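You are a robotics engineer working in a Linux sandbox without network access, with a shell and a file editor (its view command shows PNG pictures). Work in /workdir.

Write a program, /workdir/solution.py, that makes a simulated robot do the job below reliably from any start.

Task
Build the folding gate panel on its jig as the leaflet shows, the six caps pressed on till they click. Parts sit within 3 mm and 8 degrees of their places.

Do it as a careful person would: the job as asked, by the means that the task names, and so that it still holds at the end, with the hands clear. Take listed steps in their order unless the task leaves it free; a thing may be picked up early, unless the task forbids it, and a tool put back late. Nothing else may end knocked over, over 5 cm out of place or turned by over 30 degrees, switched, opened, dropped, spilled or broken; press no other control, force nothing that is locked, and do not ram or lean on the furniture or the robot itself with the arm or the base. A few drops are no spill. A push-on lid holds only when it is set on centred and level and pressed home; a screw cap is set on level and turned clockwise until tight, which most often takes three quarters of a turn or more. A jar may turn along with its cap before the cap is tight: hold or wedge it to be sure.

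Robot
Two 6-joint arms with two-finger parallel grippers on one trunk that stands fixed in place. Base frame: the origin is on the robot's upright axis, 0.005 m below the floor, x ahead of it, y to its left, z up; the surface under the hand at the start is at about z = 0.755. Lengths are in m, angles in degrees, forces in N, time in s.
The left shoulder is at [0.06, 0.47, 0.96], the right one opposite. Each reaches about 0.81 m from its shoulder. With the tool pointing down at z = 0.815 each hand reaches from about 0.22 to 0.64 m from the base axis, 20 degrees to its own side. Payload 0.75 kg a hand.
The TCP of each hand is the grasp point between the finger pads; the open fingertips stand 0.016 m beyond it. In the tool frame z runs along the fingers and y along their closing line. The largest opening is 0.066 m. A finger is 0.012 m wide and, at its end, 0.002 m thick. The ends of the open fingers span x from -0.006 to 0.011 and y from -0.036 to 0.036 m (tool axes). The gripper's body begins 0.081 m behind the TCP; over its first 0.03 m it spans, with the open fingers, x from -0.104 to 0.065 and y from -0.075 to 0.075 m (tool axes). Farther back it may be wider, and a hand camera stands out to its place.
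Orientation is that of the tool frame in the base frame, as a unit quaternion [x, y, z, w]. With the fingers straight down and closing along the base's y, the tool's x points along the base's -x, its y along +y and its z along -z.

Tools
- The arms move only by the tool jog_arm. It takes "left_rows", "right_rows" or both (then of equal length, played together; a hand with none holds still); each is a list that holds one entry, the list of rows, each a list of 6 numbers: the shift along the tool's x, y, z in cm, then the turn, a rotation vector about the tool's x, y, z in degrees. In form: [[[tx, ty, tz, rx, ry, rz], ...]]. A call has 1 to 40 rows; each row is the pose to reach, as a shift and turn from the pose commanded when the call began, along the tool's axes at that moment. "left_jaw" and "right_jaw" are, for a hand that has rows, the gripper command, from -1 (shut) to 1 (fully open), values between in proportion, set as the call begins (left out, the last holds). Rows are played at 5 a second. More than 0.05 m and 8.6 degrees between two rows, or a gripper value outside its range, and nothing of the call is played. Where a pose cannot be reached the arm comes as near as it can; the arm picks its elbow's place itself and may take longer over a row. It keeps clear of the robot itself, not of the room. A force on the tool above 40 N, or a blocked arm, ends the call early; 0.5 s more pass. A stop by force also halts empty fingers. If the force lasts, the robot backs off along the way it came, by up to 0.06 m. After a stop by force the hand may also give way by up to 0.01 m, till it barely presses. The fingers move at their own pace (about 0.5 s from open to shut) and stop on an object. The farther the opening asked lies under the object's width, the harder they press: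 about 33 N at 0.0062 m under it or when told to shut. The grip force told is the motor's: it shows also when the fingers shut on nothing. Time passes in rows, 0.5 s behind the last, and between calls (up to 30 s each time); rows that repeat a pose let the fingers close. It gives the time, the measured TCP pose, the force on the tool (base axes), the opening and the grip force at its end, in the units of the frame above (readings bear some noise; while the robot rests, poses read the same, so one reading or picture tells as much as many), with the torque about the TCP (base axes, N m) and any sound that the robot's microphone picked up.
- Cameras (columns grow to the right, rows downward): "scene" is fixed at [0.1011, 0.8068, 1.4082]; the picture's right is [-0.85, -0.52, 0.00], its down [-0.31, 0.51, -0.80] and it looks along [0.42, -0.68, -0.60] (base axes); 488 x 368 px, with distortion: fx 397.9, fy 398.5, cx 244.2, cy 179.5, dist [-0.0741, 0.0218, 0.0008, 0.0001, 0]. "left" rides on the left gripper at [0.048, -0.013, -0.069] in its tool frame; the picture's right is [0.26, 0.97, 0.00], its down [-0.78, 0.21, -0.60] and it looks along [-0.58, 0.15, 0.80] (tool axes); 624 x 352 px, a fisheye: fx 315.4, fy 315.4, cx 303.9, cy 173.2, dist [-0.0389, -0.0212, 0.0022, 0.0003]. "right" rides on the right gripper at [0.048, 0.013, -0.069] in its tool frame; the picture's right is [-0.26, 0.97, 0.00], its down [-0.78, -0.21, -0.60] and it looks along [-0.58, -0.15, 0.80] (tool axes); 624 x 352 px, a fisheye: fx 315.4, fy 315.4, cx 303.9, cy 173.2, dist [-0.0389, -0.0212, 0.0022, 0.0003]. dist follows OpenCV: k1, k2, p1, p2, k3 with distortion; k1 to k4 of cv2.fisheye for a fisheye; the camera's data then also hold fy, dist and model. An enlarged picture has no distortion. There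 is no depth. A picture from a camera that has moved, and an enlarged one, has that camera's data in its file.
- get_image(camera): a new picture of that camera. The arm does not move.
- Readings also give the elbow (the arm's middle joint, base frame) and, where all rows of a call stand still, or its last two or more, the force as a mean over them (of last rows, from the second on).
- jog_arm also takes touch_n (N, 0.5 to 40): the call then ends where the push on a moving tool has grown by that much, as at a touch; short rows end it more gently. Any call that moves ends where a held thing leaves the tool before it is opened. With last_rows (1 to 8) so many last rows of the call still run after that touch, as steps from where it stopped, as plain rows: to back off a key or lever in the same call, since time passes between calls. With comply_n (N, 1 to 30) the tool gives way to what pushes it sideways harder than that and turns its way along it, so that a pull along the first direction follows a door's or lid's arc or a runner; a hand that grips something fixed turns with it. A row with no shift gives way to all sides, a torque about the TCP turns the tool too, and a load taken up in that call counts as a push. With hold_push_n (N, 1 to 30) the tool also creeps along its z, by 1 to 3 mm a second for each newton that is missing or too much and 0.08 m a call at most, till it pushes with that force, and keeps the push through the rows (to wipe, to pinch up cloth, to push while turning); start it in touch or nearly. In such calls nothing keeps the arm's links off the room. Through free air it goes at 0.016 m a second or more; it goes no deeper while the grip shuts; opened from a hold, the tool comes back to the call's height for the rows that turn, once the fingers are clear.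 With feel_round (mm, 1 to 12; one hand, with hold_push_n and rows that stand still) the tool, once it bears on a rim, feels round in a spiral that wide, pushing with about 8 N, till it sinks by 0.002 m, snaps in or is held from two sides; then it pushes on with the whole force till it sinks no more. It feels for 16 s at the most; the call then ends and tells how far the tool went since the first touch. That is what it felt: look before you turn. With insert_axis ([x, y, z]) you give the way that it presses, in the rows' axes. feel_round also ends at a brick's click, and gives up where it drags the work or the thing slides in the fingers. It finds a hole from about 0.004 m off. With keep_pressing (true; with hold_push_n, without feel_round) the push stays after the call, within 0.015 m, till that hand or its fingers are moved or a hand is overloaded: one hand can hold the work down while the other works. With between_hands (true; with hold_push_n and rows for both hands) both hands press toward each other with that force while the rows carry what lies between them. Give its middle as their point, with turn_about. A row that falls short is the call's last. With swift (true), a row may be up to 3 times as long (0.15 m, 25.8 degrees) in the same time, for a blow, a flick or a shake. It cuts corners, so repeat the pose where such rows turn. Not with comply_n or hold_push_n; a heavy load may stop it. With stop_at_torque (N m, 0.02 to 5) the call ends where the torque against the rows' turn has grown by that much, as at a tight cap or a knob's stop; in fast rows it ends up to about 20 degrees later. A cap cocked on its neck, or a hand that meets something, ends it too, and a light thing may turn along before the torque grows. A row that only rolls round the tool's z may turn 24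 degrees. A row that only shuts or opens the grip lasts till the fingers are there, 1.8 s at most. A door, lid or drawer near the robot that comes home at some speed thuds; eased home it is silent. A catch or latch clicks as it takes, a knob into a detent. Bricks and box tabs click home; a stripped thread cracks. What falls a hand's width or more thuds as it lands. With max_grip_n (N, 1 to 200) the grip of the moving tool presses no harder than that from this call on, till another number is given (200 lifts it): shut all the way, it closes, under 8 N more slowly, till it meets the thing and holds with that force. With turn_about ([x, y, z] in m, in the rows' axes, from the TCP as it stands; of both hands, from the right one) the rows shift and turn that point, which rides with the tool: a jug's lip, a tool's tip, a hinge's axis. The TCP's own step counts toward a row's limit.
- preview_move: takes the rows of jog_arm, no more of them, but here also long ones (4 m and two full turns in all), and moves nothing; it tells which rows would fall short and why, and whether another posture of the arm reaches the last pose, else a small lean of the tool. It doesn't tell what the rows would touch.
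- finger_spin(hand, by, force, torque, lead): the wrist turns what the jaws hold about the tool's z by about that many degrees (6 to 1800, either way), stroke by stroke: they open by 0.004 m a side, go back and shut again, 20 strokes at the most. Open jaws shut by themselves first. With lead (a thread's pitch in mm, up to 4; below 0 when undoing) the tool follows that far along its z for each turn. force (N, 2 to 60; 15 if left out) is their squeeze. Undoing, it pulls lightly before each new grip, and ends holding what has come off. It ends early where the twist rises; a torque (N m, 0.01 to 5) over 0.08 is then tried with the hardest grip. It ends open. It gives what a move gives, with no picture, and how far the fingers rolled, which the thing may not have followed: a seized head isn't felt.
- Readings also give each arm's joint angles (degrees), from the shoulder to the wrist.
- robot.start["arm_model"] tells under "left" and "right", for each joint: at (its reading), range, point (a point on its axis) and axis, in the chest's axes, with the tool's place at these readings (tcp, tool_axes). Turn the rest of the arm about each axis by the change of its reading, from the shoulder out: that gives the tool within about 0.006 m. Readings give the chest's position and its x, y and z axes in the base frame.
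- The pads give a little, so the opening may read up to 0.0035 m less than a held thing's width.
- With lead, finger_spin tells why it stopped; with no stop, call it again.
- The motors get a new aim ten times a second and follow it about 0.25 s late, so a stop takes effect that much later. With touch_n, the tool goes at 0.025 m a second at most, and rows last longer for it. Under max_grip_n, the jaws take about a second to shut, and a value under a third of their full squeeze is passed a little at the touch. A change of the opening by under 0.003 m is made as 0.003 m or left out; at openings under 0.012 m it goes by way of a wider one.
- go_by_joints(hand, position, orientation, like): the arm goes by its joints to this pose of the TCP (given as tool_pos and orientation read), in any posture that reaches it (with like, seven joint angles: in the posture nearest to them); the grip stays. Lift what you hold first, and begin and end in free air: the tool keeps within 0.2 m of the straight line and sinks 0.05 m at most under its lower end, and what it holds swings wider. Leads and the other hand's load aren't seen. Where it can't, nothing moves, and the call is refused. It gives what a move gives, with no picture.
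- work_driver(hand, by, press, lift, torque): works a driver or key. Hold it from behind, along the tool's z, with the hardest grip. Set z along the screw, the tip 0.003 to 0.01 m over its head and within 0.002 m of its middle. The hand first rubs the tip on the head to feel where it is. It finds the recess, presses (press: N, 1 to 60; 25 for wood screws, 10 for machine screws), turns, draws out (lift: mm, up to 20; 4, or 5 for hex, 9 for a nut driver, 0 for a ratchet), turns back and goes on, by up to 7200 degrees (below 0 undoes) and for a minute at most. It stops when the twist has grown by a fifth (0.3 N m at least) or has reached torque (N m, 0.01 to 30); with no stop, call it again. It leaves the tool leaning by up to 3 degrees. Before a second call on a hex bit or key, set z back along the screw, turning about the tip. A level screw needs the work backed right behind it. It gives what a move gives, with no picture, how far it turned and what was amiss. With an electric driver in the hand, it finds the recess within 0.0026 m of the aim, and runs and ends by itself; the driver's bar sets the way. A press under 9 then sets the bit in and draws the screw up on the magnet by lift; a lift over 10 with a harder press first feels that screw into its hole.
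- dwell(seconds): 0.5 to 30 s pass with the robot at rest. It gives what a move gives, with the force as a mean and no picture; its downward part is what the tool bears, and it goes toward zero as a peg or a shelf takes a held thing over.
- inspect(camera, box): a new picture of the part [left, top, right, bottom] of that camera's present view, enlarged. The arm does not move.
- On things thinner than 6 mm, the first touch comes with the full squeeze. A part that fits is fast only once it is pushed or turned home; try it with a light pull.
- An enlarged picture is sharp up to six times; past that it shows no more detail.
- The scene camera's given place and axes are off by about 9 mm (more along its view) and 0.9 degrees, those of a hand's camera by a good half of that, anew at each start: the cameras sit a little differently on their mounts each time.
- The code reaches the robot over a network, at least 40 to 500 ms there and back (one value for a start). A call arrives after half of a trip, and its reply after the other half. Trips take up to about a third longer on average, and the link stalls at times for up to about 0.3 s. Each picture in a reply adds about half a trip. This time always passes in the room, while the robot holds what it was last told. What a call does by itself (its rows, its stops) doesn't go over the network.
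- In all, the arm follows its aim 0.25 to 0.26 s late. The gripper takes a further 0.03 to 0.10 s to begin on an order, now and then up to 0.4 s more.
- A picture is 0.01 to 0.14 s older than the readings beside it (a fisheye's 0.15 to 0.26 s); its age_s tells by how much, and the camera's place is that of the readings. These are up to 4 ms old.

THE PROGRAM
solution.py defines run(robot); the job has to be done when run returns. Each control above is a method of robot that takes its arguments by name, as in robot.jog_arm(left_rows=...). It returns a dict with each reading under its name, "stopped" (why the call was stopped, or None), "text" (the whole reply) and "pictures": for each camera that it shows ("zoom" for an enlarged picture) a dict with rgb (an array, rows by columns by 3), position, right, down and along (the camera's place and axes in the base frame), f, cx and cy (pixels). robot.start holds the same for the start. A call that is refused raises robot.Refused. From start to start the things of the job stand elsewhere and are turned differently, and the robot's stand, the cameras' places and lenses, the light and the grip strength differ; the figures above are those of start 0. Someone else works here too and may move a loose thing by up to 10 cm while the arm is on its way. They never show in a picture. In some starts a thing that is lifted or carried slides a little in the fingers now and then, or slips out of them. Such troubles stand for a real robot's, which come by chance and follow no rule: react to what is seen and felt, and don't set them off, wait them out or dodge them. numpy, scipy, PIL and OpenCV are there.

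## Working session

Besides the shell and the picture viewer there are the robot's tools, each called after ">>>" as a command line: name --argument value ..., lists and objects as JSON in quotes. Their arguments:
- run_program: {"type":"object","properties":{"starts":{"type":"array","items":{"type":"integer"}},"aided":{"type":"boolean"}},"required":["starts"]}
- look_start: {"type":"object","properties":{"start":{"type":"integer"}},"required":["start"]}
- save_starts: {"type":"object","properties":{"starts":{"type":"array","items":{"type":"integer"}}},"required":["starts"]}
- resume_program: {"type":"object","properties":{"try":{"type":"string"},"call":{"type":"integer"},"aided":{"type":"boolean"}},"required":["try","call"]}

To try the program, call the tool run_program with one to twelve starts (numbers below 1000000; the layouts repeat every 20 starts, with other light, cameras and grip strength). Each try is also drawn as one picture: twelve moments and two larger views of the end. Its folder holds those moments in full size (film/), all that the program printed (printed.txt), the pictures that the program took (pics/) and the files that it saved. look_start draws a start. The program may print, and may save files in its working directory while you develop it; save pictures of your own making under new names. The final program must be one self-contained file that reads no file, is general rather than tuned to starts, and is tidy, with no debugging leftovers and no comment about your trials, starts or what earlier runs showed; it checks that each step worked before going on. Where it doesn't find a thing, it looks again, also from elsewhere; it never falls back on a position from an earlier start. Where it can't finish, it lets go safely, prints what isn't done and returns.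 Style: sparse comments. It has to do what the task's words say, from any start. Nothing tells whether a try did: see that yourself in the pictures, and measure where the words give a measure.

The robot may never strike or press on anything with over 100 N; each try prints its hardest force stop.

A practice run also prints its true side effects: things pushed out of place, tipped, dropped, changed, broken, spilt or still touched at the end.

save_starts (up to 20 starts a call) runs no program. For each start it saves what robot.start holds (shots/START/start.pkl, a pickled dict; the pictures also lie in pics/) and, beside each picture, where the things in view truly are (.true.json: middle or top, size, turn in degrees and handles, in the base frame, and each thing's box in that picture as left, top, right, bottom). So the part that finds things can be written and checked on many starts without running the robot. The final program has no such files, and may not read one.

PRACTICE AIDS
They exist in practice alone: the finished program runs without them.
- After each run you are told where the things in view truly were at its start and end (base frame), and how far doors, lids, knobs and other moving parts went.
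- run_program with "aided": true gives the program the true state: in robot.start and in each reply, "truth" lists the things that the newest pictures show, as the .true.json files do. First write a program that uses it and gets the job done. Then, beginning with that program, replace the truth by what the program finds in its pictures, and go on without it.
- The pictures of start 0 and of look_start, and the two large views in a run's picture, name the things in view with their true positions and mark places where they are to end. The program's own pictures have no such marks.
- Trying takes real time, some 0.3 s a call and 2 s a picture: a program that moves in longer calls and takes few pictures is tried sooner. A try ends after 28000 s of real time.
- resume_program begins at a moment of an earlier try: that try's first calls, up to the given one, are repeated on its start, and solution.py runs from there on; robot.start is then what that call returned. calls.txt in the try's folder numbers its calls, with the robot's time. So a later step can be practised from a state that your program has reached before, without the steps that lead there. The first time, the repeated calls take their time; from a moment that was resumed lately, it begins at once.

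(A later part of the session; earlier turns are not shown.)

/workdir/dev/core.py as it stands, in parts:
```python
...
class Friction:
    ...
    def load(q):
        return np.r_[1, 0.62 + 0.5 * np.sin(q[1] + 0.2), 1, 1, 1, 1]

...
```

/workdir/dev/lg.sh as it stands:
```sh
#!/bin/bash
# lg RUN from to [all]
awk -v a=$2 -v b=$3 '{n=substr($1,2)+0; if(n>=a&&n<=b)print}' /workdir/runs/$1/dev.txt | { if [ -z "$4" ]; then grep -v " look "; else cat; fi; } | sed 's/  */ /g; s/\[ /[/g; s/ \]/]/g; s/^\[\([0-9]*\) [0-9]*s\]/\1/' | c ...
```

>>> run_program --starts '[50001,50005,50006,50007,50008,50009,50013,50014,50015,50016,50019,60010]' --aided true

```text
start 50001: the program ran to its end; ended at 1127 s after 694 calls; force stops 0; side effects: none; picture: runs/049_start50001/film.png
truly, at the start (base frame, m): gate jig middle [0.451, -0.649, 0.764], turned -146.0 degrees; gate post middle [0.732, -0.482, 0.78], turned -133.0 degrees; gate post middle [0.764, -0.447, 0.78], turned -133.0 degrees; gate post middle [0.797, -0.411, 0.78], turned -133.0 degrees; riveted slat middle [0.293, -0.852, 0.78], turned -137.0 degrees; plain slat middle [0.323, -0.824, 0.777], turned -137.0 degrees; riveted slat middle [0.232, -0.908, 0.78], turned -137.0 degrees; plain slat middle [0.262, -0.88, 0.777], turned -137.0 degrees; brass spacer middle [0.625, -0.465, 0.776], turned -133.0 degrees; brass spacer middle [0.669, -0.506, 0.776], turned -133.0 degrees; brass spacer middle [0.713, -0.546, 0.776], turned -133.0 degrees; brass spacer middle [0.757, -0.587, 0.776], turned -133.0 degrees; press cap middle [0.137, -0.809, 0.761], turned -103.0 degrees; press cap middle [0.109, -0.827, 0.761], turned -49.0 degrees; press cap middle [0.195, -0.918, 0.772], turned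 -177.0 degrees; press cap middle [0.206, -0.961, 0.772], turned -47.0 degrees
truly, at the end (base frame, m): gate jig middle [0.451, -0.649, 0.764], turned -146.0 degrees; gate post middle [0.555, -0.58, 0.783], turned -146.0 degrees; gate post middle [0.451, -0.649, 0.783], turned -146.0 degrees; gate post middle [0.347, -0.718, 0.783], turned -146.0 degrees; riveted slat middle [0.4, -0.684, 0.787], turned -3.0 degrees; plain slat middle [0.399, -0.684, 0.788], turned -110.0 degrees; riveted slat middle [0.503, -0.615, 0.787], turned -2.0 degrees; plain slat middle [0.503, -0.615, 0.788], turned 70.0 degrees; brass spacer middle [0.299, -0.648, 0.784], turned 163.0 degrees; brass spacer middle [0.394, -0.789, 0.788], turned -129.0 degrees; brass spacer middle [0.507, -0.51, 0.788], turned -157.0 degrees; press cap middle [0.507, -0.509, 0.797], turned -113.0 degrees; press cap middle [0.602, -0.65, 0.797], turned 110.0 degrees; press cap middle [0.394, -0.789, 0.797], turned -167.0 degrees; press cap middle [0.498, -0.72, 0.797], turned 22.0 degrees; press cap middle [0.404, -0.578, 0.797], turned 23.0 degrees
Trying again: no arm can bring a cap to its place.
The panel is built and all six caps have clicked.
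real 2562 s cpu 64 s

start 50005: the program ran to its end; ended at 1425 s after 758 calls; force stops 0; side effects: none; picture: runs/049_start50005/film.png
truly, at the start (base frame, m): gate jig middle [0.436, 0.0, 0.761], turned -20.0 degrees; gate post middle [0.438, 0.298, 0.777], turned -87.0 degrees; gate post middle [0.435, 0.346, 0.777], turned -87.0 degrees; gate post middle [0.433, 0.394, 0.777], turned -87.0 degrees; riveted slat middle [0.447, -0.249, 0.777], turned -88.0 degrees; plain slat middle [0.445, -0.208, 0.774], turned -88.0 degrees; riveted slat middle [0.45, -0.331, 0.777], turned -88.0 degrees; plain slat middle [0.449, -0.29, 0.774], turned -88.0 degrees; brass spacer middle [0.352, 0.233, 0.773], turned -87.0 degrees; brass spacer middle [0.412, 0.236, 0.773], turned -87.0 degrees; brass spacer middle [0.472, 0.24, 0.773], turned -87.0 degrees; brass spacer middle [0.532, 0.243, 0.773], turned -87.0 degrees; press cap middle [0.358, -0.403, 0.768], turned 63.0 degrees; press cap middle [0.389, -0.389, 0.768], turned 2.0 degrees; press cap middle [0.313, -0.383, 0.757], turned 138.0 degrees; press cap middle [0.473, -0.386, 0.768], turned 2.0 degrees
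truly, at the end (base frame, m): gate jig middle [0.436, 0.0, 0.761], turned -20.0 degrees; gate post middle [0.318, 0.042, 0.78], turned -20.0 degrees; gate post middle [0.553, -0.043, 0.78], turned -20.0 degrees; gate post middle [0.436, -0.001, 0.78], turned -20.0 degrees; riveted slat middle [0.376, 0.021, 0.784], turned 124.0 degrees; plain slat middle [0.494, -0.022, 0.785], turned 17.0 degrees; riveted slat middle [0.495, -0.022, 0.784], turned 124.0 degrees; plain slat middle [0.377, 0.021, 0.785], turned -163.0 degrees; brass spacer middle [0.289, -0.038, 0.785], turned 14.0 degrees; brass spacer middle [0.525, -0.123, 0.781], turned -107.0 degrees; press cap middle [0.346, 0.122, 0.794], turned 33.0 degrees; press cap middle [0.407, -0.081, 0.794], turned 22.0 degrees; press cap middle [0.524, -0.123, 0.794], turned 47.0 degrees; press cap middle [0.464, 0.079, 0.794], turned -28.0 degrees; press cap middle [0.582, 0.037, 0.794], turned -140.0 degrees; press cap middle [0.289, -0.038, 0.794], turned -119.0 degrees
The panel is built and all six caps have clicked.
real 3229 s cpu 80 s

start 50006: the program ran to its end; ended at 1362 s after 787 calls; force stops 0; side effects: none; picture: runs/049_start50006/film.png
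truly, at the start (base frame, m): gate jig middle [0.424, 0.042, 0.76], turned -80.0 degrees; gate post middle [0.387, 0.376, 0.776], turned -105.0 degrees; gate post middle [0.399, 0.422, 0.776], turned -105.0 degrees; gate post middle [0.411, 0.468, 0.776], turned -105.0 degrees; riveted slat middle [0.448, -0.192, 0.775], turned -83.0 degrees; plain slat middle [0.443, -0.152, 0.772], turned -83.0 degrees; riveted slat middle [0.459, -0.274, 0.775], turned -83.0 degrees; plain slat middle [0.454, -0.233, 0.772], turned -83.0 degrees; brass spacer middle [0.284, 0.341, 0.771], turned -105.0 degrees; brass spacer middle [0.342, 0.325, 0.771], turned -105.0 degrees; brass spacer middle [0.4, 0.31, 0.771], turned -105.0 degrees; brass spacer middle [0.458, 0.295, 0.771], turned -105.0 degrees; press cap middle [0.361, -0.342, 0.767], turned 7.0 degrees; press cap middle [0.403, -0.337, 0.767], turned 7.0 degrees; press cap middle [0.445, -0.332, 0.767], turned 7.0 degrees; press cap middle [0.486, -0.327, 0.767], turned 7.0 degrees
truly, at the end (base frame, m): gate jig middle [0.424, 0.042, 0.76], turned -80.0 degrees; gate post middle [0.446, -0.081, 0.779], turned -80.0 degrees; gate post middle [0.424, 0.042, 0.779], turned 100.0 degrees; gate post middle [0.403, 0.165, 0.779], turned -80.0 degrees; riveted slat middle [0.434, -0.02, 0.782], turned 64.0 degrees; plain slat middle [0.413, 0.103, 0.783], turned -44.0 degrees; riveted slat middle [0.413, 0.103, 0.782], turned -117.0 degrees; plain slat middle [0.434, -0.02, 0.783], turned 136.0 degrees; brass spacer middle [0.319, 0.151, 0.783], turned -118.0 degrees; brass spacer middle [0.486, 0.18, 0.779], turned -157.0 degrees; brass spacer middle [0.362, -0.096, 0.779], turned 97.0 degrees; press cap middle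 [0.319, 0.151, 0.792], turned -63.0 degrees; press cap middle [0.508, 0.056, 0.792], turned 147.0 degrees; press cap middle [0.34, 0.027, 0.792], turned -103.0 degrees; press cap middle [0.362, -0.096, 0.792], turned 18.0 degrees; press cap middle [0.529, -0.067, 0.792], turned 135.0 degrees
Trying again: the cap is not where it should be.
The panel is built and all six caps have clicked.
real 2896 s cpu 102 s

start 50007: the program ran to its end; ended at 1865 s after 1023 calls; force stops 0; side effects: none; picture: runs/049_start50007/film.png
truly, at the start (base frame, m): gate jig middle [0.522, 0.071, 0.765], turned -79.0 degrees; gate post middle [0.435, 0.365, 0.781], turned -73.0 degrees; gate post middle [0.421, 0.411, 0.781], turned -73.0 degrees; gate post middle [0.407, 0.457, 0.781], turned -73.0 degrees; riveted slat middle [0.549, -0.177, 0.781], turned -79.0 degrees; plain slat middle [0.541, -0.137, 0.778], turned -79.0 degrees; riveted slat middle [0.564, -0.257, 0.781], turned -79.0 degrees; plain slat middle [0.556, -0.217, 0.778], turned -79.0 degrees; brass spacer middle [0.366, 0.282, 0.777], turned -73.0 degrees; brass spacer middle [0.424, 0.299, 0.777], turned -73.0 degrees; brass spacer middle [0.481, 0.317, 0.777], turned -73.0 degrees; brass spacer middle [0.538, 0.334, 0.777], turned -73.0 degrees; press cap middle [0.471, -0.332, 0.773], turned 11.0 degrees; press cap middle [0.421, -0.24, 0.762], turned 130.0 degrees; press cap middle [0.516, -0.309, 0.773], turned -126.0 degrees; press cap middle [0.591, -0.32, 0.773], turned 31.0 degrees
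truly, at the end (base frame, m): gate jig middle [0.521, 0.072, 0.765], turned -79.0 degrees; gate post middle [0.545, -0.051, 0.784], turned -79.0 degrees; gate post middle [0.497, 0.194, 0.784], turned 101.0 degrees; gate post middle [0.521, 0.072, 0.784], turned 101.0 degrees; riveted slat middle [0.509, 0.133, 0.788], turned 64.0 degrees; plain slat middle [0.509, 0.133, 0.789], turned -43.0 degrees; riveted slat middle [0.533, 0.01, 0.788], turned -116.0 degrees; plain slat middle [0.533, 0.01, 0.789], turned -43.0 degrees; brass spacer middle [0.629, -0.035, 0.789], turned -144.0 degrees; press cap middle [0.629, -0.035, 0.798], turned 131.0 degrees; press cap middle [0.437, 0.056, 0.798], turned 9.0 degrees; press cap middle [0.581, 0.21, 0.798], turned -96.0 degrees; press cap middle [0.414, 0.178, 0.798], turned 80.0 degrees; press cap middle [0.604, 0.087, 0.798], turned 55.0 degrees; press cap middle [0.462, -0.067, 0.798], turned 28.0 degrees; gate post board middle [0.43, 0.38, 0.766], turned -73.0 degrees
Trying again: the post is not where it should be.
Trying again: the right arm cannot reach there.
The panel is built and all six caps have clicked.
real 3952 s cpu 169 s

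start 50008: the program ran to its end; ended at 1666 s after 1002 calls; force stops 0; side effects: none; picture: runs/049_start50008/film.png
truly, at the start (base frame, m): gate jig middle [0.512, 0.008, 0.76], turned -87.0 degrees; gate post middle [0.44, 0.324, 0.776], turned -89.0 degrees; gate post middle [0.439, 0.372, 0.776], turned -89.0 degrees; gate post middle [0.438, 0.42, 0.776], turned -89.0 degrees; riveted slat middle [0.505, -0.241, 0.775], turned -87.0 degrees; plain slat middle [0.502, -0.201, 0.772], turned -87.0 degrees; riveted slat middle [0.509, -0.323, 0.775], turned -87.0 degrees; plain slat middle [0.507, -0.282, 0.772], turned -87.0 degrees; brass spacer middle [0.351, 0.262, 0.771], turned -89.0 degrees; brass spacer middle [0.411, 0.263, 0.771], turned -89.0 degrees; brass spacer middle [0.471, 0.264, 0.771], turned -89.0 degrees; brass spacer middle [0.531, 0.265, 0.771], turned -89.0 degrees; press cap middle [0.414, -0.359, 0.767], turned -164.0 degrees; press cap middle [0.449, -0.383, 0.767], turned 3.0 degrees; press cap middle [0.375, -0.396, 0.757], turned -88.0 degrees; press cap middle [0.526, -0.366, 0.767], turned -125.0 degrees
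truly, at the end (base frame, m): gate jig middle [0.512, 0.008, 0.76], turned -87.0 degrees; gate post middle [0.505, 0.133, 0.779], turned 93.0 degrees; gate post middle [0.512, 0.008, 0.779], turned 93.0 degrees; gate post middle [0.518, -0.117, 0.779], turned -87.0 degrees; riveted slat middle [0.508, 0.071, 0.782], turned 57.0 degrees; plain slat middle [0.508, 0.071, 0.783], turned -51.0 degrees; riveted slat middle [0.515, -0.054, 0.782], turned -124.0 degrees; plain slat middle [0.515, -0.054, 0.783], turned -51.0 degrees; brass spacer middle [0.42, 0.129, 0.783], turned -139.0 degrees; brass spacer middle [0.433, -0.122, 0.779], turned -51.0 degrees; brass spacer middle [0.603, -0.113, 0.783], turned -130.0 degrees; press cap middle [0.597, 0.012, 0.792], turned -53.0 degrees; press cap middle [0.433, -0.121, 0.792], turned 86.0 degrees; press cap middle [0.427, 0.004, 0.792], turned -87.0 degrees; press cap middle [0.42, 0.129, 0.792], turned -145.0 degrees; press cap middle [0.603, -0.113, 0.792], turned 84.0 degrees
Trying again: the post does not lie as it should.
Trying again: the cap lies another way round.
Trying again: the cap is not where it should be.
Trying again: the cap lies another way round.
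The panel is built and all six caps have clicked.
real 3277 s cpu 140 s

start 50009: the program ran to its end; ended at 1240 s after 767 calls; force stops 0; side effects: none; picture: runs/049_start50009/film.png
truly, at the start (base frame, m): gate jig middle [0.448, -0.036, 0.762], turned -91.0 degrees; gate post middle [0.398, 0.268, 0.778], turned -103.0 degrees; gate post middle [0.409, 0.315, 0.778], turned -103.0 degrees; gate post middle [0.419, 0.362, 0.778], turned -103.0 degrees; riveted slat middle [0.423, -0.285, 0.777], turned -91.0 degrees; plain slat middle [0.424, -0.244, 0.774], turned -91.0 degrees; riveted slat middle [0.421, -0.367, 0.777], turned -91.0 degrees; plain slat middle [0.422, -0.326, 0.774], turned -91.0 degrees; brass spacer middle [0.298, 0.229, 0.773], turned -103.0 degrees; brass spacer middle [0.356, 0.216, 0.773], turned -103.0 degrees; brass spacer middle [0.415, 0.203, 0.773], turned -103.0 degrees; brass spacer middle [0.473, 0.19, 0.773], turned -103.0 degrees; press cap middle [0.315, -0.421, 0.769], turned -1.0 degrees; press cap middle [0.287, -0.275, 0.758], turned -99.0 degrees; press cap middle [0.399, -0.422, 0.769], turned -1.0 degrees; press cap middle [0.441, -0.423, 0.769], turned -1.0 degrees
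truly, at the end (base frame, m): gate jig middle [0.448, -0.036, 0.762], turned -91.0 degrees; gate post middle [0.445, -0.161, 0.781], turned -91.0 degrees; gate post middle [0.45, 0.088, 0.781], turned 89.0 degrees; gate post middle [0.448, -0.036, 0.781], turned 89.0 degrees; riveted slat middle [0.447, -0.098, 0.784], turned 52.0 degrees; plain slat middle [0.447, -0.099, 0.785], turned 125.0 degrees; riveted slat middle [0.45, 0.026, 0.784], turned -127.0 degrees; plain slat middle [0.449, 0.026, 0.785], turned 125.0 degrees; brass spacer middle [0.365, 0.09, 0.785], turned -52.0 degrees; brass spacer middle [0.535, 0.086, 0.781], turned 157.0 degrees; brass spacer middle [0.36, -0.159, 0.781], turned -52.0 degrees; brass spacer middle [0.53, -0.162, 0.785], turned -163.0 degrees; press cap middle [0.533, -0.037, 0.795], turned -71.0 degrees; press cap middle [0.36, -0.159, 0.795], turned -119.0 degrees; press cap middle [0.363, -0.035, 0.795], turned 38.0 degrees; press cap middle [0.535, 0.087, 0.795], turned 129.0 degrees
The panel is built and all six caps have clicked.
real 2821 s cpu 101 s

start 50013: the program ran to its end; ended at 1623 s after 809 calls; force stops 0; side effects: none; picture: runs/049_start50013/film.png
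truly, at the start (base frame, m): gate jig middle [0.431, 0.019, 0.752], turned -83.0 degrees; gate post middle [0.4, 0.317, 0.768], turned -69.0 degrees; gate post middle [0.383, 0.362, 0.768], turned -69.0 degrees; gate post middle [0.366, 0.407, 0.768], turned -69.0 degrees; riveted slat middle [0.441, -0.231, 0.768], turned -83.0 degrees; plain slat middle [0.436, -0.19, 0.765], turned -83.0 degrees; riveted slat middle [0.45, -0.313, 0.768], turned -83.0 degrees; plain slat middle [0.445, -0.272, 0.765], turned -83.0 degrees; brass spacer middle [0.337, 0.229, 0.764], turned -69.0 degrees; brass spacer middle [0.393, 0.25, 0.764], turned -69.0 degrees; brass spacer middle [0.449, 0.272, 0.764], turned -69.0 degrees; brass spacer middle [0.506, 0.293, 0.764], turned -69.0 degrees; press cap middle [0.356, -0.358, 0.76], turned 17.0 degrees; press cap middle [0.399, -0.351, 0.76], turned -104.0 degrees; press cap middle [0.436, -0.371, 0.76], turned 7.0 degrees; press cap middle [0.527, -0.341, 0.76], turned 156.0 degrees
truly, at the end (base frame, m): gate jig middle [0.431, 0.019, 0.752], turned -83.0 degrees; gate post middle [0.431, 0.018, 0.771], turned 97.0 degrees; gate post middle [0.446, -0.105, 0.771], turned -83.0 degrees; gate post middle [0.416, 0.142, 0.771], turned -83.0 degrees; riveted slat middle [0.438, -0.043, 0.775], turned 60.0 degrees; plain slat middle [0.424, 0.081, 0.776], turned -47.0 degrees; riveted slat middle [0.424, 0.08, 0.775], turned -119.0 degrees; plain slat middle [0.439, -0.043, 0.776], turned 133.0 degrees; brass spacer middle [0.531, -0.095, 0.776], turned -41.0 degrees; brass spacer middle [0.331, 0.132, 0.776], turned -69.0 degrees; brass spacer middle [0.501, 0.153, 0.772], turned -57.0 degrees; press cap middle [0.515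, 0.028, 0.785], turned -24.0 degrees; press cap middle [0.501, 0.153, 0.785], turned -30.0 degrees; press cap middle [0.362, -0.115, 0.785], turned 47.0 degrees; press cap middle [0.332, 0.132, 0.785], turned 146.0 degrees; press cap middle [0.347, 0.008, 0.785], turned 172.0 degrees
The panel is built and all six caps have clicked.
real 3219 s cpu 101 s

start 50014: the program ran to its end; ended at 1440 s after 830 calls; force stops 0; side effects: none; picture: runs/049_start50014/film.png
truly, at the start (base frame, m): gate jig middle [0.474, -0.094, 0.756], turned -93.0 degrees; gate post middle [0.452, 0.203, 0.772], turned -79.0 degrees; gate post middle [0.443, 0.25, 0.772], turned -79.0 degrees; gate post middle [0.433, 0.297, 0.772], turned -79.0 degrees; riveted slat middle [0.428, -0.349, 0.771], turned -87.0 degrees; plain slat middle [0.426, -0.308, 0.768], turned -87.0 degrees; riveted slat middle [0.432, -0.431, 0.771], turned -87.0 degrees; plain slat middle [0.43, -0.39, 0.768], turned -87.0 degrees; brass spacer middle [0.375, 0.126, 0.767], turned -79.0 degrees; brass spacer middle [0.434, 0.138, 0.767], turned -79.0 degrees; brass spacer middle [0.493, 0.15, 0.767], turned -79.0 degrees; brass spacer middle [0.552, 0.161, 0.767], turned -79.0 degrees; press cap middle [0.33, -0.492, 0.763], turned 3.0 degrees; press cap middle [0.365, -0.484, 0.763], turned 62.0 degrees; press cap middle [0.414, -0.488, 0.763], turned 3.0 degrees; press cap middle [0.456, -0.486, 0.763], turned 3.0 degrees
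truly, at the end (base frame, m): gate jig middle [0.474, -0.094, 0.756], turned -93.0 degrees; gate post middle [0.475, -0.094, 0.775], turned 87.0 degrees; gate post middle [0.48, 0.031, 0.775], turned 87.0 degrees; gate post middle [0.468, -0.219, 0.775], turned 87.0 degrees; riveted slat middle [0.477, -0.031, 0.778], turned -129.0 degrees; plain slat middle [0.477, -0.032, 0.779], turned 123.0 degrees; riveted slat middle [0.471, -0.157, 0.778], turned -129.0 degrees; plain slat middle [0.471, -0.157, 0.779], turned -56.0 degrees; brass spacer middle [0.383, -0.215, 0.775], turned -93.0 degrees; brass spacer middle [0.553, -0.223, 0.779], turned -119.0 degrees; press cap middle [0.383, -0.215, 0.789], turned -8.0 degrees; press cap middle [0.39, -0.09, 0.789], turned 101.0 degrees; press cap middle [0.559, -0.098, 0.789], turned -18.0 degrees; press cap middle [0.396, 0.035, 0.789], turned 12.0 degrees; press cap middle [0.553, -0.223, 0.789], turned 3.0 degrees; press cap middle [0.565, 0.026, 0.789], turned 105.0 degrees
Trying again: the riveted slat slipped out.
The panel is built and all six caps have clicked.
real 3093 s cpu 119 s

start 50015: the program ran to its end; ended at 1399 s after 763 calls; force stops 0; side effects: none; picture: runs/049_start50015/film.png
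truly, at the start (base frame, m): gate jig middle [0.416, -0.041, 0.764], turned 14.0 degrees; gate post middle [0.473, 0.284, 0.78], turned -77.0 degrees; gate post middle [0.462, 0.331, 0.78], turned -77.0 degrees; gate post middle [0.451, 0.378, 0.78], turned -77.0 degrees; riveted slat middle [0.427, -0.275, 0.78], turned -89.0 degrees; plain slat middle [0.426, -0.234, 0.777], turned -89.0 degrees; riveted slat middle [0.428, -0.357, 0.78], turned -89.0 degrees; plain slat middle [0.428, -0.316, 0.777], turned -89.0 degrees; brass spacer middle [0.399, 0.205, 0.776], turned -77.0 degrees; brass spacer middle [0.457, 0.219, 0.776], turned -77.0 degrees; brass spacer middle [0.516, 0.233, 0.776], turned -77.0 degrees; brass spacer middle [0.574, 0.246, 0.776], turned -77.0 degrees; press cap middle [0.289, -0.284, 0.761], turned 64.0 degrees; press cap middle [0.365, -0.39, 0.772], turned 4.0 degrees; press cap middle [0.4, -0.431, 0.772], turned 123.0 degrees; press cap middle [0.45, -0.412, 0.772], turned 1.0 degrees
truly, at the end (base frame, m): gate jig middle [0.416, -0.041, 0.764], turned 14.0 degrees; gate post middle [0.295, -0.072, 0.783], turned 14.0 degrees; gate post middle [0.417, -0.041, 0.783], turned 14.0 degrees; gate post middle [0.537, -0.009, 0.783], turned 14.0 degrees; riveted slat middle [0.356, -0.057, 0.787], turned 158.0 degrees; plain slat middle [0.356, -0.056, 0.788], turned -129.0 degrees; riveted slat middle [0.478, -0.025, 0.787], turned 158.0 degrees; plain slat middle [0.477, -0.025, 0.788], turned 50.0 degrees; brass spacer middle [0.273, 0.01, 0.784], turned -128.0 degrees; brass spacer middle [0.558, -0.091, 0.784], turned -113.0 degrees; press cap middle [0.438, -0.123, 0.797], turned 14.0 degrees; press cap middle [0.316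, -0.155, 0.797], turned -6.0 degrees; press cap middle [0.274, 0.01, 0.797], turned 91.0 degrees; press cap middle [0.516, 0.073, 0.797], turned -30.0 degrees; press cap middle [0.395, 0.041, 0.797], turned -84.0 degrees; press cap middle [0.558, -0.092, 0.797], turned 92.0 degrees
Trying again: the cap is not where it should be.
The panel is built and all six caps have clicked.
real 2836 s cpu 80 s

start 50016: the program ran to its end; ended at 1653 s after 826 calls; force stops 0; side effects: none; picture: runs/049_start50016/film.png
truly, at the start (base frame, m): gate jig middle [0.453, 0.03, 0.758], turned -81.0 degrees; gate post middle [0.38, 0.321, 0.774], turned -82.0 degrees; gate post middle [0.374, 0.368, 0.774], turned -82.0 degrees; gate post middle [0.367, 0.416, 0.774], turned -82.0 degrees; riveted slat middle [0.472, -0.219, 0.774], turned -81.0 degrees; plain slat middle [0.465, -0.179, 0.771], turned -81.0 degrees; riveted slat middle [0.484, -0.3, 0.774], turned -81.0 degrees; plain slat middle [0.478, -0.26, 0.771], turned -81.0 degrees; brass spacer middle [0.299, 0.249, 0.77], turned -82.0 degrees; brass spacer middle [0.358, 0.257, 0.77], turned -82.0 degrees; brass spacer middle [0.418, 0.265, 0.77], turned -82.0 degrees; brass spacer middle [0.477, 0.273, 0.77], turned -82.0 degrees; press cap middle [0.389, -0.372, 0.766], turned 9.0 degrees; press cap middle [0.428, -0.344, 0.766], turned -166.0 degrees; press cap middle [0.472, -0.359, 0.766], turned 9.0 degrees; press cap middle [0.508, -0.332, 0.766], turned 55.0 degrees
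truly, at the end (base frame, m): gate jig middle [0.453, 0.03, 0.758], turned -81.0 degrees; gate post middle [0.434, 0.154, 0.777], turned 99.0 degrees; gate post middle [0.453, 0.029, 0.777], turned 99.0 degrees; gate post middle [0.472, -0.094, 0.777], turned -81.0 degrees; riveted slat middle [0.463, -0.033, 0.781], turned 62.0 degrees; plain slat middle [0.463, -0.033, 0.782], turned 135.0 degrees; riveted slat middle [0.443, 0.092, 0.781], turned -118.0 degrees; plain slat middle [0.443, 0.092, 0.782], turned 135.0 degrees; brass spacer middle [0.556, -0.081, 0.782], turned 27.0 degrees; brass spacer middle [0.388, -0.107, 0.778], turned -62.0 degrees; brass spacer middle [0.518, 0.167, 0.778], turned -176.0 degrees; brass spacer middle [0.35, 0.141, 0.782], turned -117.0 degrees; press cap middle [0.537, 0.042, 0.791], turned -101.0 degrees; press cap middle [0.518, 0.167, 0.791], turned -68.0 degrees; press cap middle [0.35, 0.141, 0.791], turned 148.0 degrees; press cap middle [0.388, -0.107, 0.791], turned 59.0 degrees
Trying again: the post slipped out.
Trying again: the cap is not where it should be.
The panel is built and all six caps have clicked.
real 3363 s cpu 130 s

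start 50019: the program ran to its end; ended at 1335 s after 818 calls; force stops 0; side effects: none; picture: runs/049_start50019/film.png
truly, at the start (base frame, m): gate jig middle [0.453, 0.021, 0.752], turned -85.0 degrees; gate post middle [0.414, 0.303, 0.768], turned -74.0 degrees; gate post middle [0.401, 0.35, 0.768], turned -74.0 degrees; gate post middle [0.388, 0.396, 0.768], turned -74.0 degrees; riveted slat middle [0.454, -0.229, 0.767], turned -85.0 degrees; plain slat middle [0.451, -0.188, 0.764], turned -85.0 degrees; riveted slat middle [0.461, -0.31, 0.767], turned -85.0 degrees; plain slat middle [0.458, -0.269, 0.764], turned -85.0 degrees; brass spacer middle [0.343, 0.221, 0.763], turned -74.0 degrees; brass spacer middle [0.401, 0.237, 0.763], turned -74.0 degrees; brass spacer middle [0.459, 0.254, 0.763], turned -74.0 degrees; brass spacer middle [0.516, 0.27, 0.763], turned -74.0 degrees; press cap middle [0.519, -0.37, 0.759], turned -85.0 degrees; press cap middle [0.323, -0.323, 0.748], turned 24.0 degrees; press cap middle [0.445, -0.368, 0.759], turned 5.0 degrees; press cap middle [0.487, -0.364, 0.759], turned 5.0 degrees
truly, at the end (base frame, m): gate jig middle [0.453, 0.021, 0.752], turned -85.0 degrees; gate post middle [0.453, 0.021, 0.771], turned 95.0 degrees; gate post middle [0.463, -0.103, 0.771], turned -85.0 degrees; gate post middle [0.442, 0.146, 0.771], turned 95.0 degrees; riveted slat middle [0.458, -0.042, 0.774], turned 58.0 degrees; plain slat middle [0.448, 0.083, 0.775], turned -49.0 degrees; riveted slat middle [0.448, 0.083, 0.774], turned -122.0 degrees; plain slat middle [0.458, -0.041, 0.775], turned 131.0 degrees; brass spacer middle [0.527, 0.153, 0.771], turned -24.0 degrees; press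 cap middle [0.548, -0.097, 0.785], turned -107.0 degrees; press cap middle [0.527, 0.153, 0.785], turned 23.0 degrees; press cap middle [0.379, -0.11, 0.785], turned 35.0 degrees; press cap middle [0.369, 0.013, 0.785], turned 25.0 degrees; press cap middle [0.538, 0.028, 0.785], turned 112.0 degrees; press cap middle [0.358, 0.139, 0.785], turned 95.0 degrees; gate post board middle [0.409, 0.318, 0.753], turned -75.0 degrees
The panel is built and all six caps have clicked.
real 3018 s cpu 97 s

start 60010: the program ran to its end; ended at 1379 s after 769 calls; force stops 0; side effects: none; picture: runs/049_start60010/film.png
truly, at the start (base frame, m): gate jig middle [0.44, 0.024, 0.752], turned -86.0 degrees; gate post middle [0.414, 0.342, 0.768], turned -105.0 degrees; gate post middle [0.426, 0.389, 0.768], turned -105.0 degrees; gate post middle [0.438, 0.435, 0.768], turned -105.0 degrees; riveted slat middle [0.438, -0.226, 0.767], turned -86.0 degrees; plain slat middle [0.435, -0.185, 0.764], turned -86.0 degrees; riveted slat middle [0.443, -0.307, 0.767], turned -86.0 degrees; plain slat middle [0.44, -0.267, 0.764], turned -86.0 degrees; brass spacer middle [0.311, 0.308, 0.763], turned -105.0 degrees; brass spacer middle [0.369, 0.292, 0.763], turned -105.0 degrees; brass spacer middle [0.427, 0.277, 0.763], turned -105.0 degrees; brass spacer middle [0.485, 0.261, 0.763], turned -105.0 degrees; press cap middle [0.305, -0.3, 0.748], turned 97.0 degrees; press cap middle [0.385, -0.368, 0.759], turned 4.0 degrees; press cap middle [0.502, -0.378, 0.759], turned -147.0 degrees; press cap middle [0.435, -0.367, 0.759], turned 32.0 degrees
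truly, at the end (base frame, m): gate jig middle [0.44, 0.024, 0.752], turned -86.0 degrees; gate post middle [0.449, -0.1, 0.771], turned -86.0 degrees; gate post middle [0.431, 0.148, 0.771], turned -86.0 degrees; gate post middle [0.439, 0.024, 0.771], turned 94.0 degrees; riveted slat middle [0.444, -0.038, 0.774], turned 58.0 degrees; plain slat middle [0.445, -0.038, 0.775], turned -50.0 degrees; riveted slat middle [0.435, 0.086, 0.774], turned -122.0 degrees; plain slat middle [0.435, 0.086, 0.775], turned 130.0 degrees; brass spacer middle [0.364, -0.106, 0.771], turned 63.0 degrees; brass spacer middle [0.534, -0.094, 0.775], turned -43.0 degrees; press cap middle [0.355, 0.018, 0.784], turned 37.0 degrees; press cap middle [0.524, 0.03, 0.784], turned -26.0 degrees; press cap middle [0.364, -0.106, 0.784], turned 63.0 degrees; press cap middle [0.534, -0.095, 0.784], turned -126.0 degrees; gate post board middle [0.417, 0.357, 0.753], turned -105.0 degrees; gate slat board middle [0.441, -0.276, 0.752], turned -86.0 degrees
The panel is built and all six caps have clicked.
real 3032 s cpu 105 s
```

```bash
cd /workdir; cat > dev/verify.py <<'E'
import sys,glob,pickle
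import numpy as np
want={'gate post':[(x,0,19) for x in(-125,0,125)],'riveted slat':[(x,0,22.5) for x in(-62.5,62.5)],'plain slat':[(x,0,23.5) for x in(-62.5,62.5)],
 'brass spacer':[(-125,85,19.5),(125,-85,19.5),(-125,-85,23.5),(125,85,23.5)],'press cap':[(x,y,32.6) for x in(-125,0,125) for y in(-85,85)]}
for d in sorted(glob.glob('/workdir/runs/%s*'%sys.argv[1])):
    L,E=pickle.load(open(d+'/log.pkl','rb')); last={}; jig=None
    for c,(n,k,r) in enumerate(L):
        T=(r or {}).get('truth') or []
        jig=next((t for t in T if t['name']=='gate jig'),jig)
        if not jig: continue
        a=np.radians(jig['yaw']); Rm=np.array([[np.cos(a),np.sin(a),0],[-np.sin(a),np.cos(a),0],[0,0,1]])
        for t in T:
            for w in want.get(t['name'],[]):
                e=Rm@(np.subtract(t['centre'],jig['centre'])*1000)-w
                if np.hypot(*e[:2])<10: last[t['name'],w]=(c,e)
    n=sum(map(len,want.values()))
    print(d[14:],'%d/%d'%(len(last),n),'xy %.1f'%max(np.hypot(*e[:2]) for c,e in last.values()),'z',[(k[0][:7],c,round(e[2],1)) for k,(c,e) in last.items() if abs(e[2])>1.05],len(L))
E
python dev/verify.py 049; python dev/verify.py 047; for r in 50007 50001 50008; do echo == $r; bash dev/lg.sh 049_start$r 0 2000 | grep -B7 -A3 "TROUBLE the right\|TROUBLE no arm\|does not lie" | cut -c1-150; done
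```

```text
049_start50001 15/17 xy 1.4 z [] 695
049_start50005 15/17 xy 1.7 z [] 759
049_start50006 15/17 xy 1.0 z [] 788
049_start50007 15/17 xy 1.1 z [] 1024
049_start50008 15/17 xy 1.0 z [] 1003
049_start50009 15/17 xy 1.5 z [] 768
049_start50013 15/17 xy 1.4 z [] 810
049_start50014 15/17 xy 1.0 z [] 831
049_start50015 15/17 xy 2.2 z [] 764
049_start50016 15/17 xy 1.3 z [] 827
049_start50019 15/17 xy 1.2 z [] 819
049_start60010 15/17 xy 1.7 z [] 770
047_start30013 17/17 xy 1.4 z [] 919
047_start30015 17/17 xy 2.5 z [] 759
047_start40019 15/17 xy 1.8 z [] 944
047_start50000 15/17 xy 1.4 z [] 913
047_start50002 16/17 xy 2.5 z [] 939
047_start50003 15/17 xy 1.9 z [] 850
047_start50004 15/17 xy 1.9 z [] 681
047_start50010 8/17 xy 1.4 z [] 819
047_start50011 15/17 xy 1.2 z [] 764
047_start50012 16/17 xy 1.8 z [] 782
047_start50017 15/17 xy 1.7 z [] 1059
047_start50018 15/17 xy 1.5 z [] 819
== 50007
568 DOWN 13.5 [0.65 0.56 0.08] push 0.21
569 DOWN 11.2 [0.72 0.48 2.46] push 0.48
570 DOWN 5.0 [1.65 0.67 3.33] push 1.31
571 DOWN 5.0 [1.79 0.72 3.33] push 0.5
573 retry 0.69 0.45 0.92 0.76 5 [0.37 0.14 2.09]
573 load 0.92 0.76/74 w 15.0 [0.27 -0.97 2.2 -25.08 -0.06 0.05]
573 SEEN [0.71 -0.02 -2.64]
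574 TROUBLE the right arm cannot reach there
578 retry 0.78 0.40 0.92 0.79 1 [-0.24 -0.04 -0.14]
578 load 0.92 0.79/59 w 14.9 [0.04 -0.96 0.68 4.36 -0.18 0.13]
578 guides
== 50001
638 load 0.91 0.82/101 w 14.3 [0.01 0.01 -0. -0.02 0.01 0.]
638 SEEN [0.03 -0.17 -6.95]
639 DOWN 1.0 [0.39 -0.22 0.69] push 1.01
640 PRESS [0.45 0.3 -0.45] [-2.93 0.47 11.4]
641 SOUND heard snap
641 PRESS [0.17 0.24 -1.5] [2.01 -1.41 12.24]
645 DONE cap ((0, 1),)
645 TROUBLE no arm can bring a cap to its place
648 PUT 0.31 0.13/96 col 0.05 [0. 0.]
658 PLAN cap right tilt 27 off 3 cost 6.11 
661 part 0.99 0.97/98 w 50.0 [-0.08 -0.09 0. 0. 0. 0.]
== 50008
130 SEEN [1.28 -0.11 -4.1 1.24 0.03 -7.21]
135 PUT 0.90 0.23/248 col 1.00 [0.45 0.25 -0.06 0.25]
135 retry 0.90 0.23 0.87 0.32 1 [3.38 0.57 3.25]
139 PUT 0.95 0.46/175 col 1.00 [0.31 0.39 -0.01 0.39]
139 retry 0.95 0.46 0.92 0.46 0 [-0.29 0.78 3.25]
142 PUT 0.89 0.17/198 col 1.00 [0.28 0.48 -0.04 0.48]
142 retry 0.89 0.17 0.92 0.65 1 [1.37 0.55 3.25]
142 TROUBLE the post does not lie as it should
142 PLAN post right tilt 40 off 3 cost 1.84 
146 retry 0.73 0.06 0.91 0.76 8 [2.23 0.4 -3.25]
146 part 0.91 0.76/293 w 50.4 [-0.5 -0.95 -3.22 -0. 0.01 0.44]
```

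```bash
cd /workdir && for d in runs/049_* runs/047_*; do echo -n "$(basename $d | cut -c10-):$(grep -c 'heard snap' $d/dev.txt)/$(grep SOUND $d/dev.txt | grep -v 'heard snap' | cut -d' ' -f5- | sort | uniq -c | tr -s ' ' | tr '\n' ',') "; done; echo; ls runs/049_start50001; cat src/c_arm.py
```

```text
50001:6/ 50005:6/ 50006:6/ 50007:6/ 50008:6/ 50009:6/ 50013:6/ 50014:6/ 50015:6/ 50016:6/ 50019:6/ 60010:6/ 30013:6/ 30015:6/ 40019:6/ 50000:6/ 50002:6/ 50003:6/ 50004:6/ 50010:0/ 50011:6/ 50012:6/ 50017:6/ 50018:6/ 
calls.txt
cp
dev.txt
film
film.png
fit
log.pkl
pics
printed.txt
solution.py


# ---------------------------------------------------------------- arms

class Calibration:
    """Learns from the looks how the true tool poses follow from the joint readings."""

    # The map's place, then for each arm: joint offsets, sag, the shoulder's place and the tool's pose.
    SPREAD = np.r_[15, 15, 12, 2 * DEG, np.tile(np.r_[np.array([2.5, 2.5, 2.5, 4, 2.5, 2.5]) * DEG, [0.6 * DEG] * 4,
                                                       [2.0] * 6, [0.6 * DEG] * 3], 2)]
    NOISE = np.r_[[1.5] * 3, [0.3 * DEG] * 3]

    def __init__(self):
        self.values, self.covariance = np.zeros(len(self.SPREAD)), np.eye(len(self.SPREAD))
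        self.looks = {hand: [] for hand in SIDE}

    def terms(self, hand, values=None):
        v = self.SPREAD * (self.values if values is None else values)
        own = v[4:].reshape(2, -1)[list(SIDE).index(hand)]
        base = level(*(v[:3] + own[10:13] + [450, 0, 0]), v[3]) @ shift(-450.0)

        def bend(q):
            pitch = q[..., 1] + q[..., 2]
            load = [0 * pitch, 0.6 * (np.sin(q[..., 1] + 0.2) + np.cos(pitch)), np.cos(pitch),
                    np.sin(q[..., 3]) * np.sin(q[..., 4]) * np.cos(pitch),
                    np.cos(pitch + q[..., 4] * np.cos(q[..., 3])), 0 * pitch]
            return own[:6] + np.stack(load, -1) * np.r_[0, own[6:10], 0]
        return base, bend, twist(own[13:])

    def tool(self, hand, q, values=None):
        base, bend, tip = self.terms(hand, values)
        return base @ forward(hand, q + bend(q)) @ tip

    def joints(self, hand, tool):
        base, bend, tip = self.terms(hand)
        q = backward(hand, inv(base) @ tool @ inv(tip))
        return q - bend(q - bend(q - bend(q)))

    def learn(self, hand, q, tool, trust=1.0):
        looks = [look for look in self.looks[hand] if abs(look[0] - q).max() > 3 * DEG]
        self.looks[hand] = looks + [(q, tool, trust)]
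        data = {h: [np.array(c) for c in zip(*looks)] for h, looks in self.looks.items() if looks}

        def misses(values):
            return np.concatenate([untwist(inv(tools) @ self.tool(h, qs, values)) * trusts[:, None] / self.NOISE
                                   for h, (qs, tools, trusts) in data.items()]).ravel()
        for robust in (0, 0, 1):
            miss = misses(self.values)
            J = np.stack([misses(self.values + d) - miss for d in np.eye(len(self.values)) * 1e-4], -1) / 1e-4
            weight = 1 / (1 + robust * (miss / 2.5) ** 2)
            self.covariance = inv(np.eye(len(self.values)) + J.T @ (J * weight[:, None]))
            self.values = self.values - self.covariance @ (self.values + J.T @ (weight * miss))


class Friction:
    """A soft joint only follows its command once its torque reaches a limit. This learns the limits."""

    STIFFNESS = np.array([1.5, 3.0, 2.6, 0.55, 1.3, 0.6]) / DEG
    SAG = np.array([0, 0.9, 0.35, 0, 0, 0]) * DEG
    MEMORY = np.array([48, 6, 6, 6, 6, 6])

    def __init__(self):
        self.levels = np.array([[-0.3, -1.6, -1.0, -0.09, -0.29, -0.04], [0.3, 3.2, 1.3, 0.1, 0.29, 0.04]])
        self.counts = np.tile(self.MEMORY / 12, (2, 1))

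    @staticmethod
    def load(q):
        return np.r_[1, 0.62 + 0.5 * np.sin(q[1] + 0.2), 1, 1, 1, 1]

    def limits(self, q):
        """The torques at which the joints slide forward, and back."""
        return self.levels * self.load(q)

    def command(self, q, torque):
        return q - self.SAG * self.load(q) - torque / self.STIFFNESS

    def observe(self, q, torque, moved):
        level = torque / self.load(q)
        slid = np.array([moved > 0.15 * DEG, moved < -0.15 * DEG]) & (moved * (level - self.levels.mean(0)) < 0)
        self.counts = np.minimum(self.counts + slid, self.MEMORY)
        most = np.ptp(self.levels, axis=0) / 4
        self.levels += slid * np.clip(level - self.levels, -most, most) / self.counts


class Arm:
    def __init__(self, robot, hand, calibration):
        self.robot, self.hand, self.calibration = robot, hand, calibration
        self.correction = np.eye(4)
        self.friction = Friction()
        self.white = self.seen_at = self.held = self.hold = None
        self.clicked, self.width = False, 0.0
        self.read(robot.start)
        self.jaw = self.opening
        picture = robot.get_image(camera=hand)['pictures'][hand]
        camera = shift(*np.multiply(picture['position'], 1000))
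        camera[:3, :3] = Rotation.from_matrix(np.c_[picture['right'], picture['down'], picture['along']]).as_matrix()
        self.mount = inv(forward(hand, self.q)) @ camera

    def read(self, reply):
        """Merges the joint and pose readings, which are both rounded, and works out the joint torques."""
        j, s = reply[self.hand + '_joint angles'], -SIDE[self.hand]
        q = np.array([s * j[0], j[1], j[3] - 90, s * j[4], j[5], s * j[6]]) * DEG
        pose = shift(*np.multiply(reply[self.hand + '_tool_pos'], 1000))
        pose[:3, :3] = Rotation.from_quat(reply[self.hand + '_orientation']).as_matrix()
        weight = np.r_[[10.0] * 3, [1400.0] * 3]
        A = np.r_[jacobian(lambda x: forward(self.hand, x), q) * weight[:, None], 2000 * np.eye(6)]
        b = np.r_[untwist(inv(forward(self.hand, q)) @ pose) * weight, np.zeros(6)]
        self.q = q + np.linalg.lstsq(A, b, rcond=None)[0]
        force = reply.get(self.hand + '_mean force', reply[self.hand + '_wrist_force'])
        self.torque = self.torque_of([0, 0, -WRIST], force, reply[self.hand + '_ft_torque']) * [1, 1, 1, 1, 1, 0]
        self.opening = 1000 * reply[self.hand + '_gripper_width']
        self.reply = reply
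        self.clicked |= any(sound in str(reply.get('heard')) for sound in ('snap', 'click'))

    def torque_of(self, point, force, moment=(0, 0, 0)):
        """The joint torques for a load at a point of the tool."""
        axes = forward(self.hand, self.q)[:3, :3]
        J = jacobian(lambda x: forward(self.hand, x) @ shift(*point), self.q)
        return np.r_[force @ axes / 1000, moment @ axes] @ J

    @property
    def holding(self):
        return self.held and self.opening > self.width / 2

    @property
    def by_the_pin(self):
        return bool(self.held) and self.width < 9

    @property
    def command(self):
        return self.friction.command(self.q, self.torque)

    @property
    def play(self):
        """How far each command may go forward, and back, before the joint follows."""
        play = (self.torque - self.friction.limits(self.q)) / Friction.STIFFNESS
        return np.array([np.maximum(play[0], 0), np.minimum(play[1], 0)])

    @property
    def push(self):
        """How hard the tool bears down, in N."""
        return ((self.torque - self.friction.limits(self.q)[0])[1] / self.torque_of([0, 0, 0], [0, 0, 1])[1])

    def pose(self, q=None):
        return self.correction @ self.calibration.tool(self.hand, self.q if q is None else q)

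    def joints(self, tool):
        return self.calibration.joints(self.hand, inv(self.correction) @ tool)

    def room(self, tool):
        return joint_room(self.hand, self.joints(tool))

    def camera_doubt(self):
        """A square root of the covariance of the camera's pose."""
        known = self.calibration
        J = jacobian(lambda v: known.tool(self.hand, self.q, v) @ self.mount, known.values, 1e-4)
        moved = 1.0 if self.seen_at is None else np.clip(abs(self.q - self.seen_at).max() / (25 * DEG), 0.3, 1)
        return moved * np.linalg.cholesky(J @ known.covariance @ J.T + np.diag(known.NOISE ** 2))

    def found_at(self, camera, trust):
        tool = camera @ inv(self.mount)
        self.calibration.learn(self.hand, self.q, tool, trust)
        self.correction, self.seen_at = tool @ inv(self.calibration.tool(self.hand, self.q)), self.q

    def views(self, *boxes):
        pictures = [self.robot.inspect(camera=self.hand, box=box)['pictures']['zoom'] for box in boxes]
        if self.white is None:
            self.white = white_of(pictures[-1]['rgb'])
        return [View(picture, self.white) for picture in pictures]

    def jog(self, aims, free=True, origin=None):
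        """Plays commanded poses as rows. The last step is eased out, and its end is held for a steady force reading."""
        aims = np.r_[[forward(self.hand, self.command if origin is None else origin)], aims]
        last = untwist(inv(aims[-1]) @ aims[-2])
        ending = [aims[-1] @ twist(share * last) for share in (0.55, 0.2, 0, 0, 0)[2 * int(norm(last) < 1e-6):]]
        rows = untwist(inv(aims[0]) @ np.r_[aims[1:-1], ending]) * np.r_[[0.1] * 3, [1 / DEG] * 3]
        before, waist = self.q, self.torque[0]
        try:
            self.read(self.robot.jog_arm(**{self.hand + '_rows': [rows.round(5).tolist()],
                                            self.hand + '_jaw': float(np.clip(self.jaw / 33 - 1, -1, 1))}))
        except self.robot.Refused as refusal:
            raise Trouble(f'the {self.hand} arm refused: {refusal}')
        stopped = self.reply['stopped']
        if stopped:
            self.read(self.robot.dwell(seconds=1.0))
        if self.held and not self.holding:
            raise Trouble(f'the {self.held.kind} slipped out')
        if stopped:
            raise Trouble(stopped.split(';')[0])
        if free:
            self.friction.observe(self.q, self.torque, self.q - before)
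        # The waist's torque reads noisily, but it can be foretold from the commands.
        for step in np.diff(backward(self.hand, aims)[:, 0]):
            waist = np.clip(waist - step * Friction.STIFFNESS[0], *self.friction.levels[:, 0])
        if abs(waist - self.torque[0]) < 0.45:
            self.torque[0] += 0.7 * (waist - self.torque[0])

    def swing(self, stops):
        """Goes through free air by the joints."""
        ends = [self.friction.command(b, np.where(b > a, *self.friction.limits(b)))
                for a, b in zip([self.q, *stops], stops)]
        commands = []
        for a, b in zip([self.command, *ends], ends):
            poses = forward(self.hand, np.linspace(a, b, 21))
            steps = untwist(inv(poses[:-1]) @ poses[1:]).reshape(-1, 2, 3)
            count = np.ceil((60 if self.by_the_pin else 20) * (norm(steps, axis=2) / [35, 7 * DEG]).max() + 0.01)
            commands += list(np.linspace(a, b, int(count) + 1)[1:])
        for part in np.array_split(commands, np.ceil(len(commands) / 36)):
            self.jog(forward(self.hand, part))
            if abs(self.command - part[-1]).max() > 8 * DEG:
                raise Trouble(f'the {self.hand} arm cannot get there')

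    def glide(self, goal, step=20.0, poised=False):
        """Moves the tool in a straight line, taking up the play of each joint first; if poised, also for going down."""
        start = self.pose()
        way = untwist(inv(start) @ goal)
        count = int(np.clip(np.ceil(max(norm(way[:3]) / step, norm(way[3:]) / (4 * DEG))), 1, 30))
        path = self.joints(np.array([start @ twist(way * k / count) for k in range(count + 1)]))
        room = joint_room(self.hand, path)
        if room[1:].min() < min(-4 * DEG, max(room[0], -20 * DEG) - 2 * DEG):
            raise Trouble(f'the {self.hand} arm cannot reach there')
        torque, states = np.clip(self.torque, *self.friction.limits(self.q)), []
        for a, b in zip(path, path[1:]):
            torque = np.where(abs(b - a) < 0.03 * DEG, torque, np.where(b > a, *self.friction.limits(b)))
            states += [(b, torque)] if states else [(a, torque), (b, torque)]
        if poised:
            states.append((b, np.r_[torque[0], min(torque[1], 0.8 * self.friction.limits(b)[0, 1]), torque[2:]]))
        commands = np.array([self.friction.command(*state) for state in states])
        easing = np.linspace(self.command, commands[0], 2 + int(abs(self.command - commands[0]).max() / (2 * DEG)))
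        self.jog(forward(self.hand, np.r_[easing[1:-1], commands]))

    def press(self, point, limit, deepest):
        """Makes a touching point of the tool bear down ever harder. Tells if a click came, and how far it sank."""
        first = command = self.command
        start, force = apply(self.pose(), point), np.zeros(3)
        earlier, self.clicked = self.clicked, False
        for _ in range(20):
            load = np.r_[-0.3 * force[:2], min(limit / 11, 0.6 * (limit + 2.5 - norm(force)))]
            step = -self.torque_of(point, load) / Friction.STIFFNESS
            try:
                self.jog(forward(self.hand, command + [[0.5], [1.0]] * step), False, command)
            except Trouble:
                if self.clicked:
                    return True, SNAP
                raise
            command, force = command + step, np.array(self.reply[self.hand + '_mean force'])
            moved = apply(self.pose(), point) - start
            DEV.say('  PRESS', moved, force)  # DEV
            if self.clicked or norm(force) > limit or norm(moved[:2]) > 4.5 or -moved[2] > deepest:
                break
        clicked, self.clicked = self.clicked, self.clicked or earlier
        self.jog(forward(self.hand, np.linspace(command, first, 7)[1:]), False, command)
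        return clicked, -moved[2]

    def misses(self, goal, points):
        return apply(self.pose(), points) - apply(goal, points)

    def best_shift(self, goal, points, upward=0.4):
        """The shift of the command that brings some tool points nearest to their goal, and how near."""
        weight = np.array([1, 1, upward]) / np.sqrt(len(points))
        miss = (self.misses(goal, points) * weight).ravel()
        moved = apply(self.pose(self.q + 1e-5 * np.eye(6)), points) - apply(self.pose(), points)
        slopes = (moved * weight).reshape(6, -1) / 1e-5
        turns = inv(jacobian(lambda x: forward(self.hand, x), self.command))[:, :3]
        per_joint = inv(turns[:3])
        wanted = -np.linalg.lstsq(slopes.T @ turns @ per_joint, miss, rcond=None)[0]
        play = self.play

        def cost(changes, plays):
            change = (changes @ (turns @ per_joint).T)[:, None]
            taken_up = np.clip(change, plays[:, 1], plays[:, 0])
            unready = 50 * (plays[:, 0, 1] - taken_up[..., 1])
            return (((miss + (change - taken_up) @ slopes) ** 2).sum(-1) + unready ** 2).mean(-1)
        lattice = np.stack(np.meshgrid(*[np.linspace(-1, 1, 41)] * 3), -1).reshape(-1, 3)
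        changes = wanted + play[:, :3].mean(0) + lattice * (0.9 * np.ptp(play[:, :3], axis=0) + 0.1 * DEG)
        plain = cost(changes, play[None])
        few = np.argsort(plain)[:3000]
        errors = np.random.default_rng(0).normal(0, 0.05 * DEG, (8, 1, 6))
        total = plain[few] + cost(changes[few], play + np.r_[errors, -errors]) + 0.1 * norm(changes[few] / DEG, axis=1)
        best = few[total.argmin()]
        return per_joint @ changes[best], np.sqrt(plain[best])

    def nudge(self, by, free=True):
        shifts = np.linspace(0, by, 2 + int(norm(by) / 6))[1:]
        self.jog(forward(self.hand, self.command) @ shift(*shifts.T), free)

    def settle(self, goal, points, within, height=1.5, tries=10):
        """Corrects till the points are that near their goal. Plain shifts are more exact than moves that turn."""
        nudges = 0
        for _ in range(tries):
            miss = self.misses(goal, points)
            DEV.event('settle', miss=miss)  # DEV
            if self.push > 4:
                break
            if (norm(miss[:, :2], axis=1).max() < within and abs(miss[:, 2].mean()) < height
                    and np.ptp(miss[:, 2]) < 2 * height):
                return True
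            by, left = self.best_shift(goal, points, min(0.4, within / height))
            if left < 0.9 * within and nudges < 3:
                DEV.event('nudge', left=left)  # DEV
                self.nudge(by)
                nudges += 1
            else:
                DEV.event('glide')  # DEV
                self.glide(raised(goal, 0.5 * height), poised=True)
                nudges = 0
            within *= 1.04
        return False

    def set_jaw(self, opening, rows=1):
        self.jaw = opening
        self.jog(forward(self.hand, np.tile(self.command, (rows, 1))), free=False)


def tool_pose(x, y, z, heading, tilt):
    """A tool pose with the camera's side toward `heading` and the fingers leaning that way by `tilt`."""
    return level(x, y, z, heading) @ spin('x', np.pi) @ spin('y', tilt)
```

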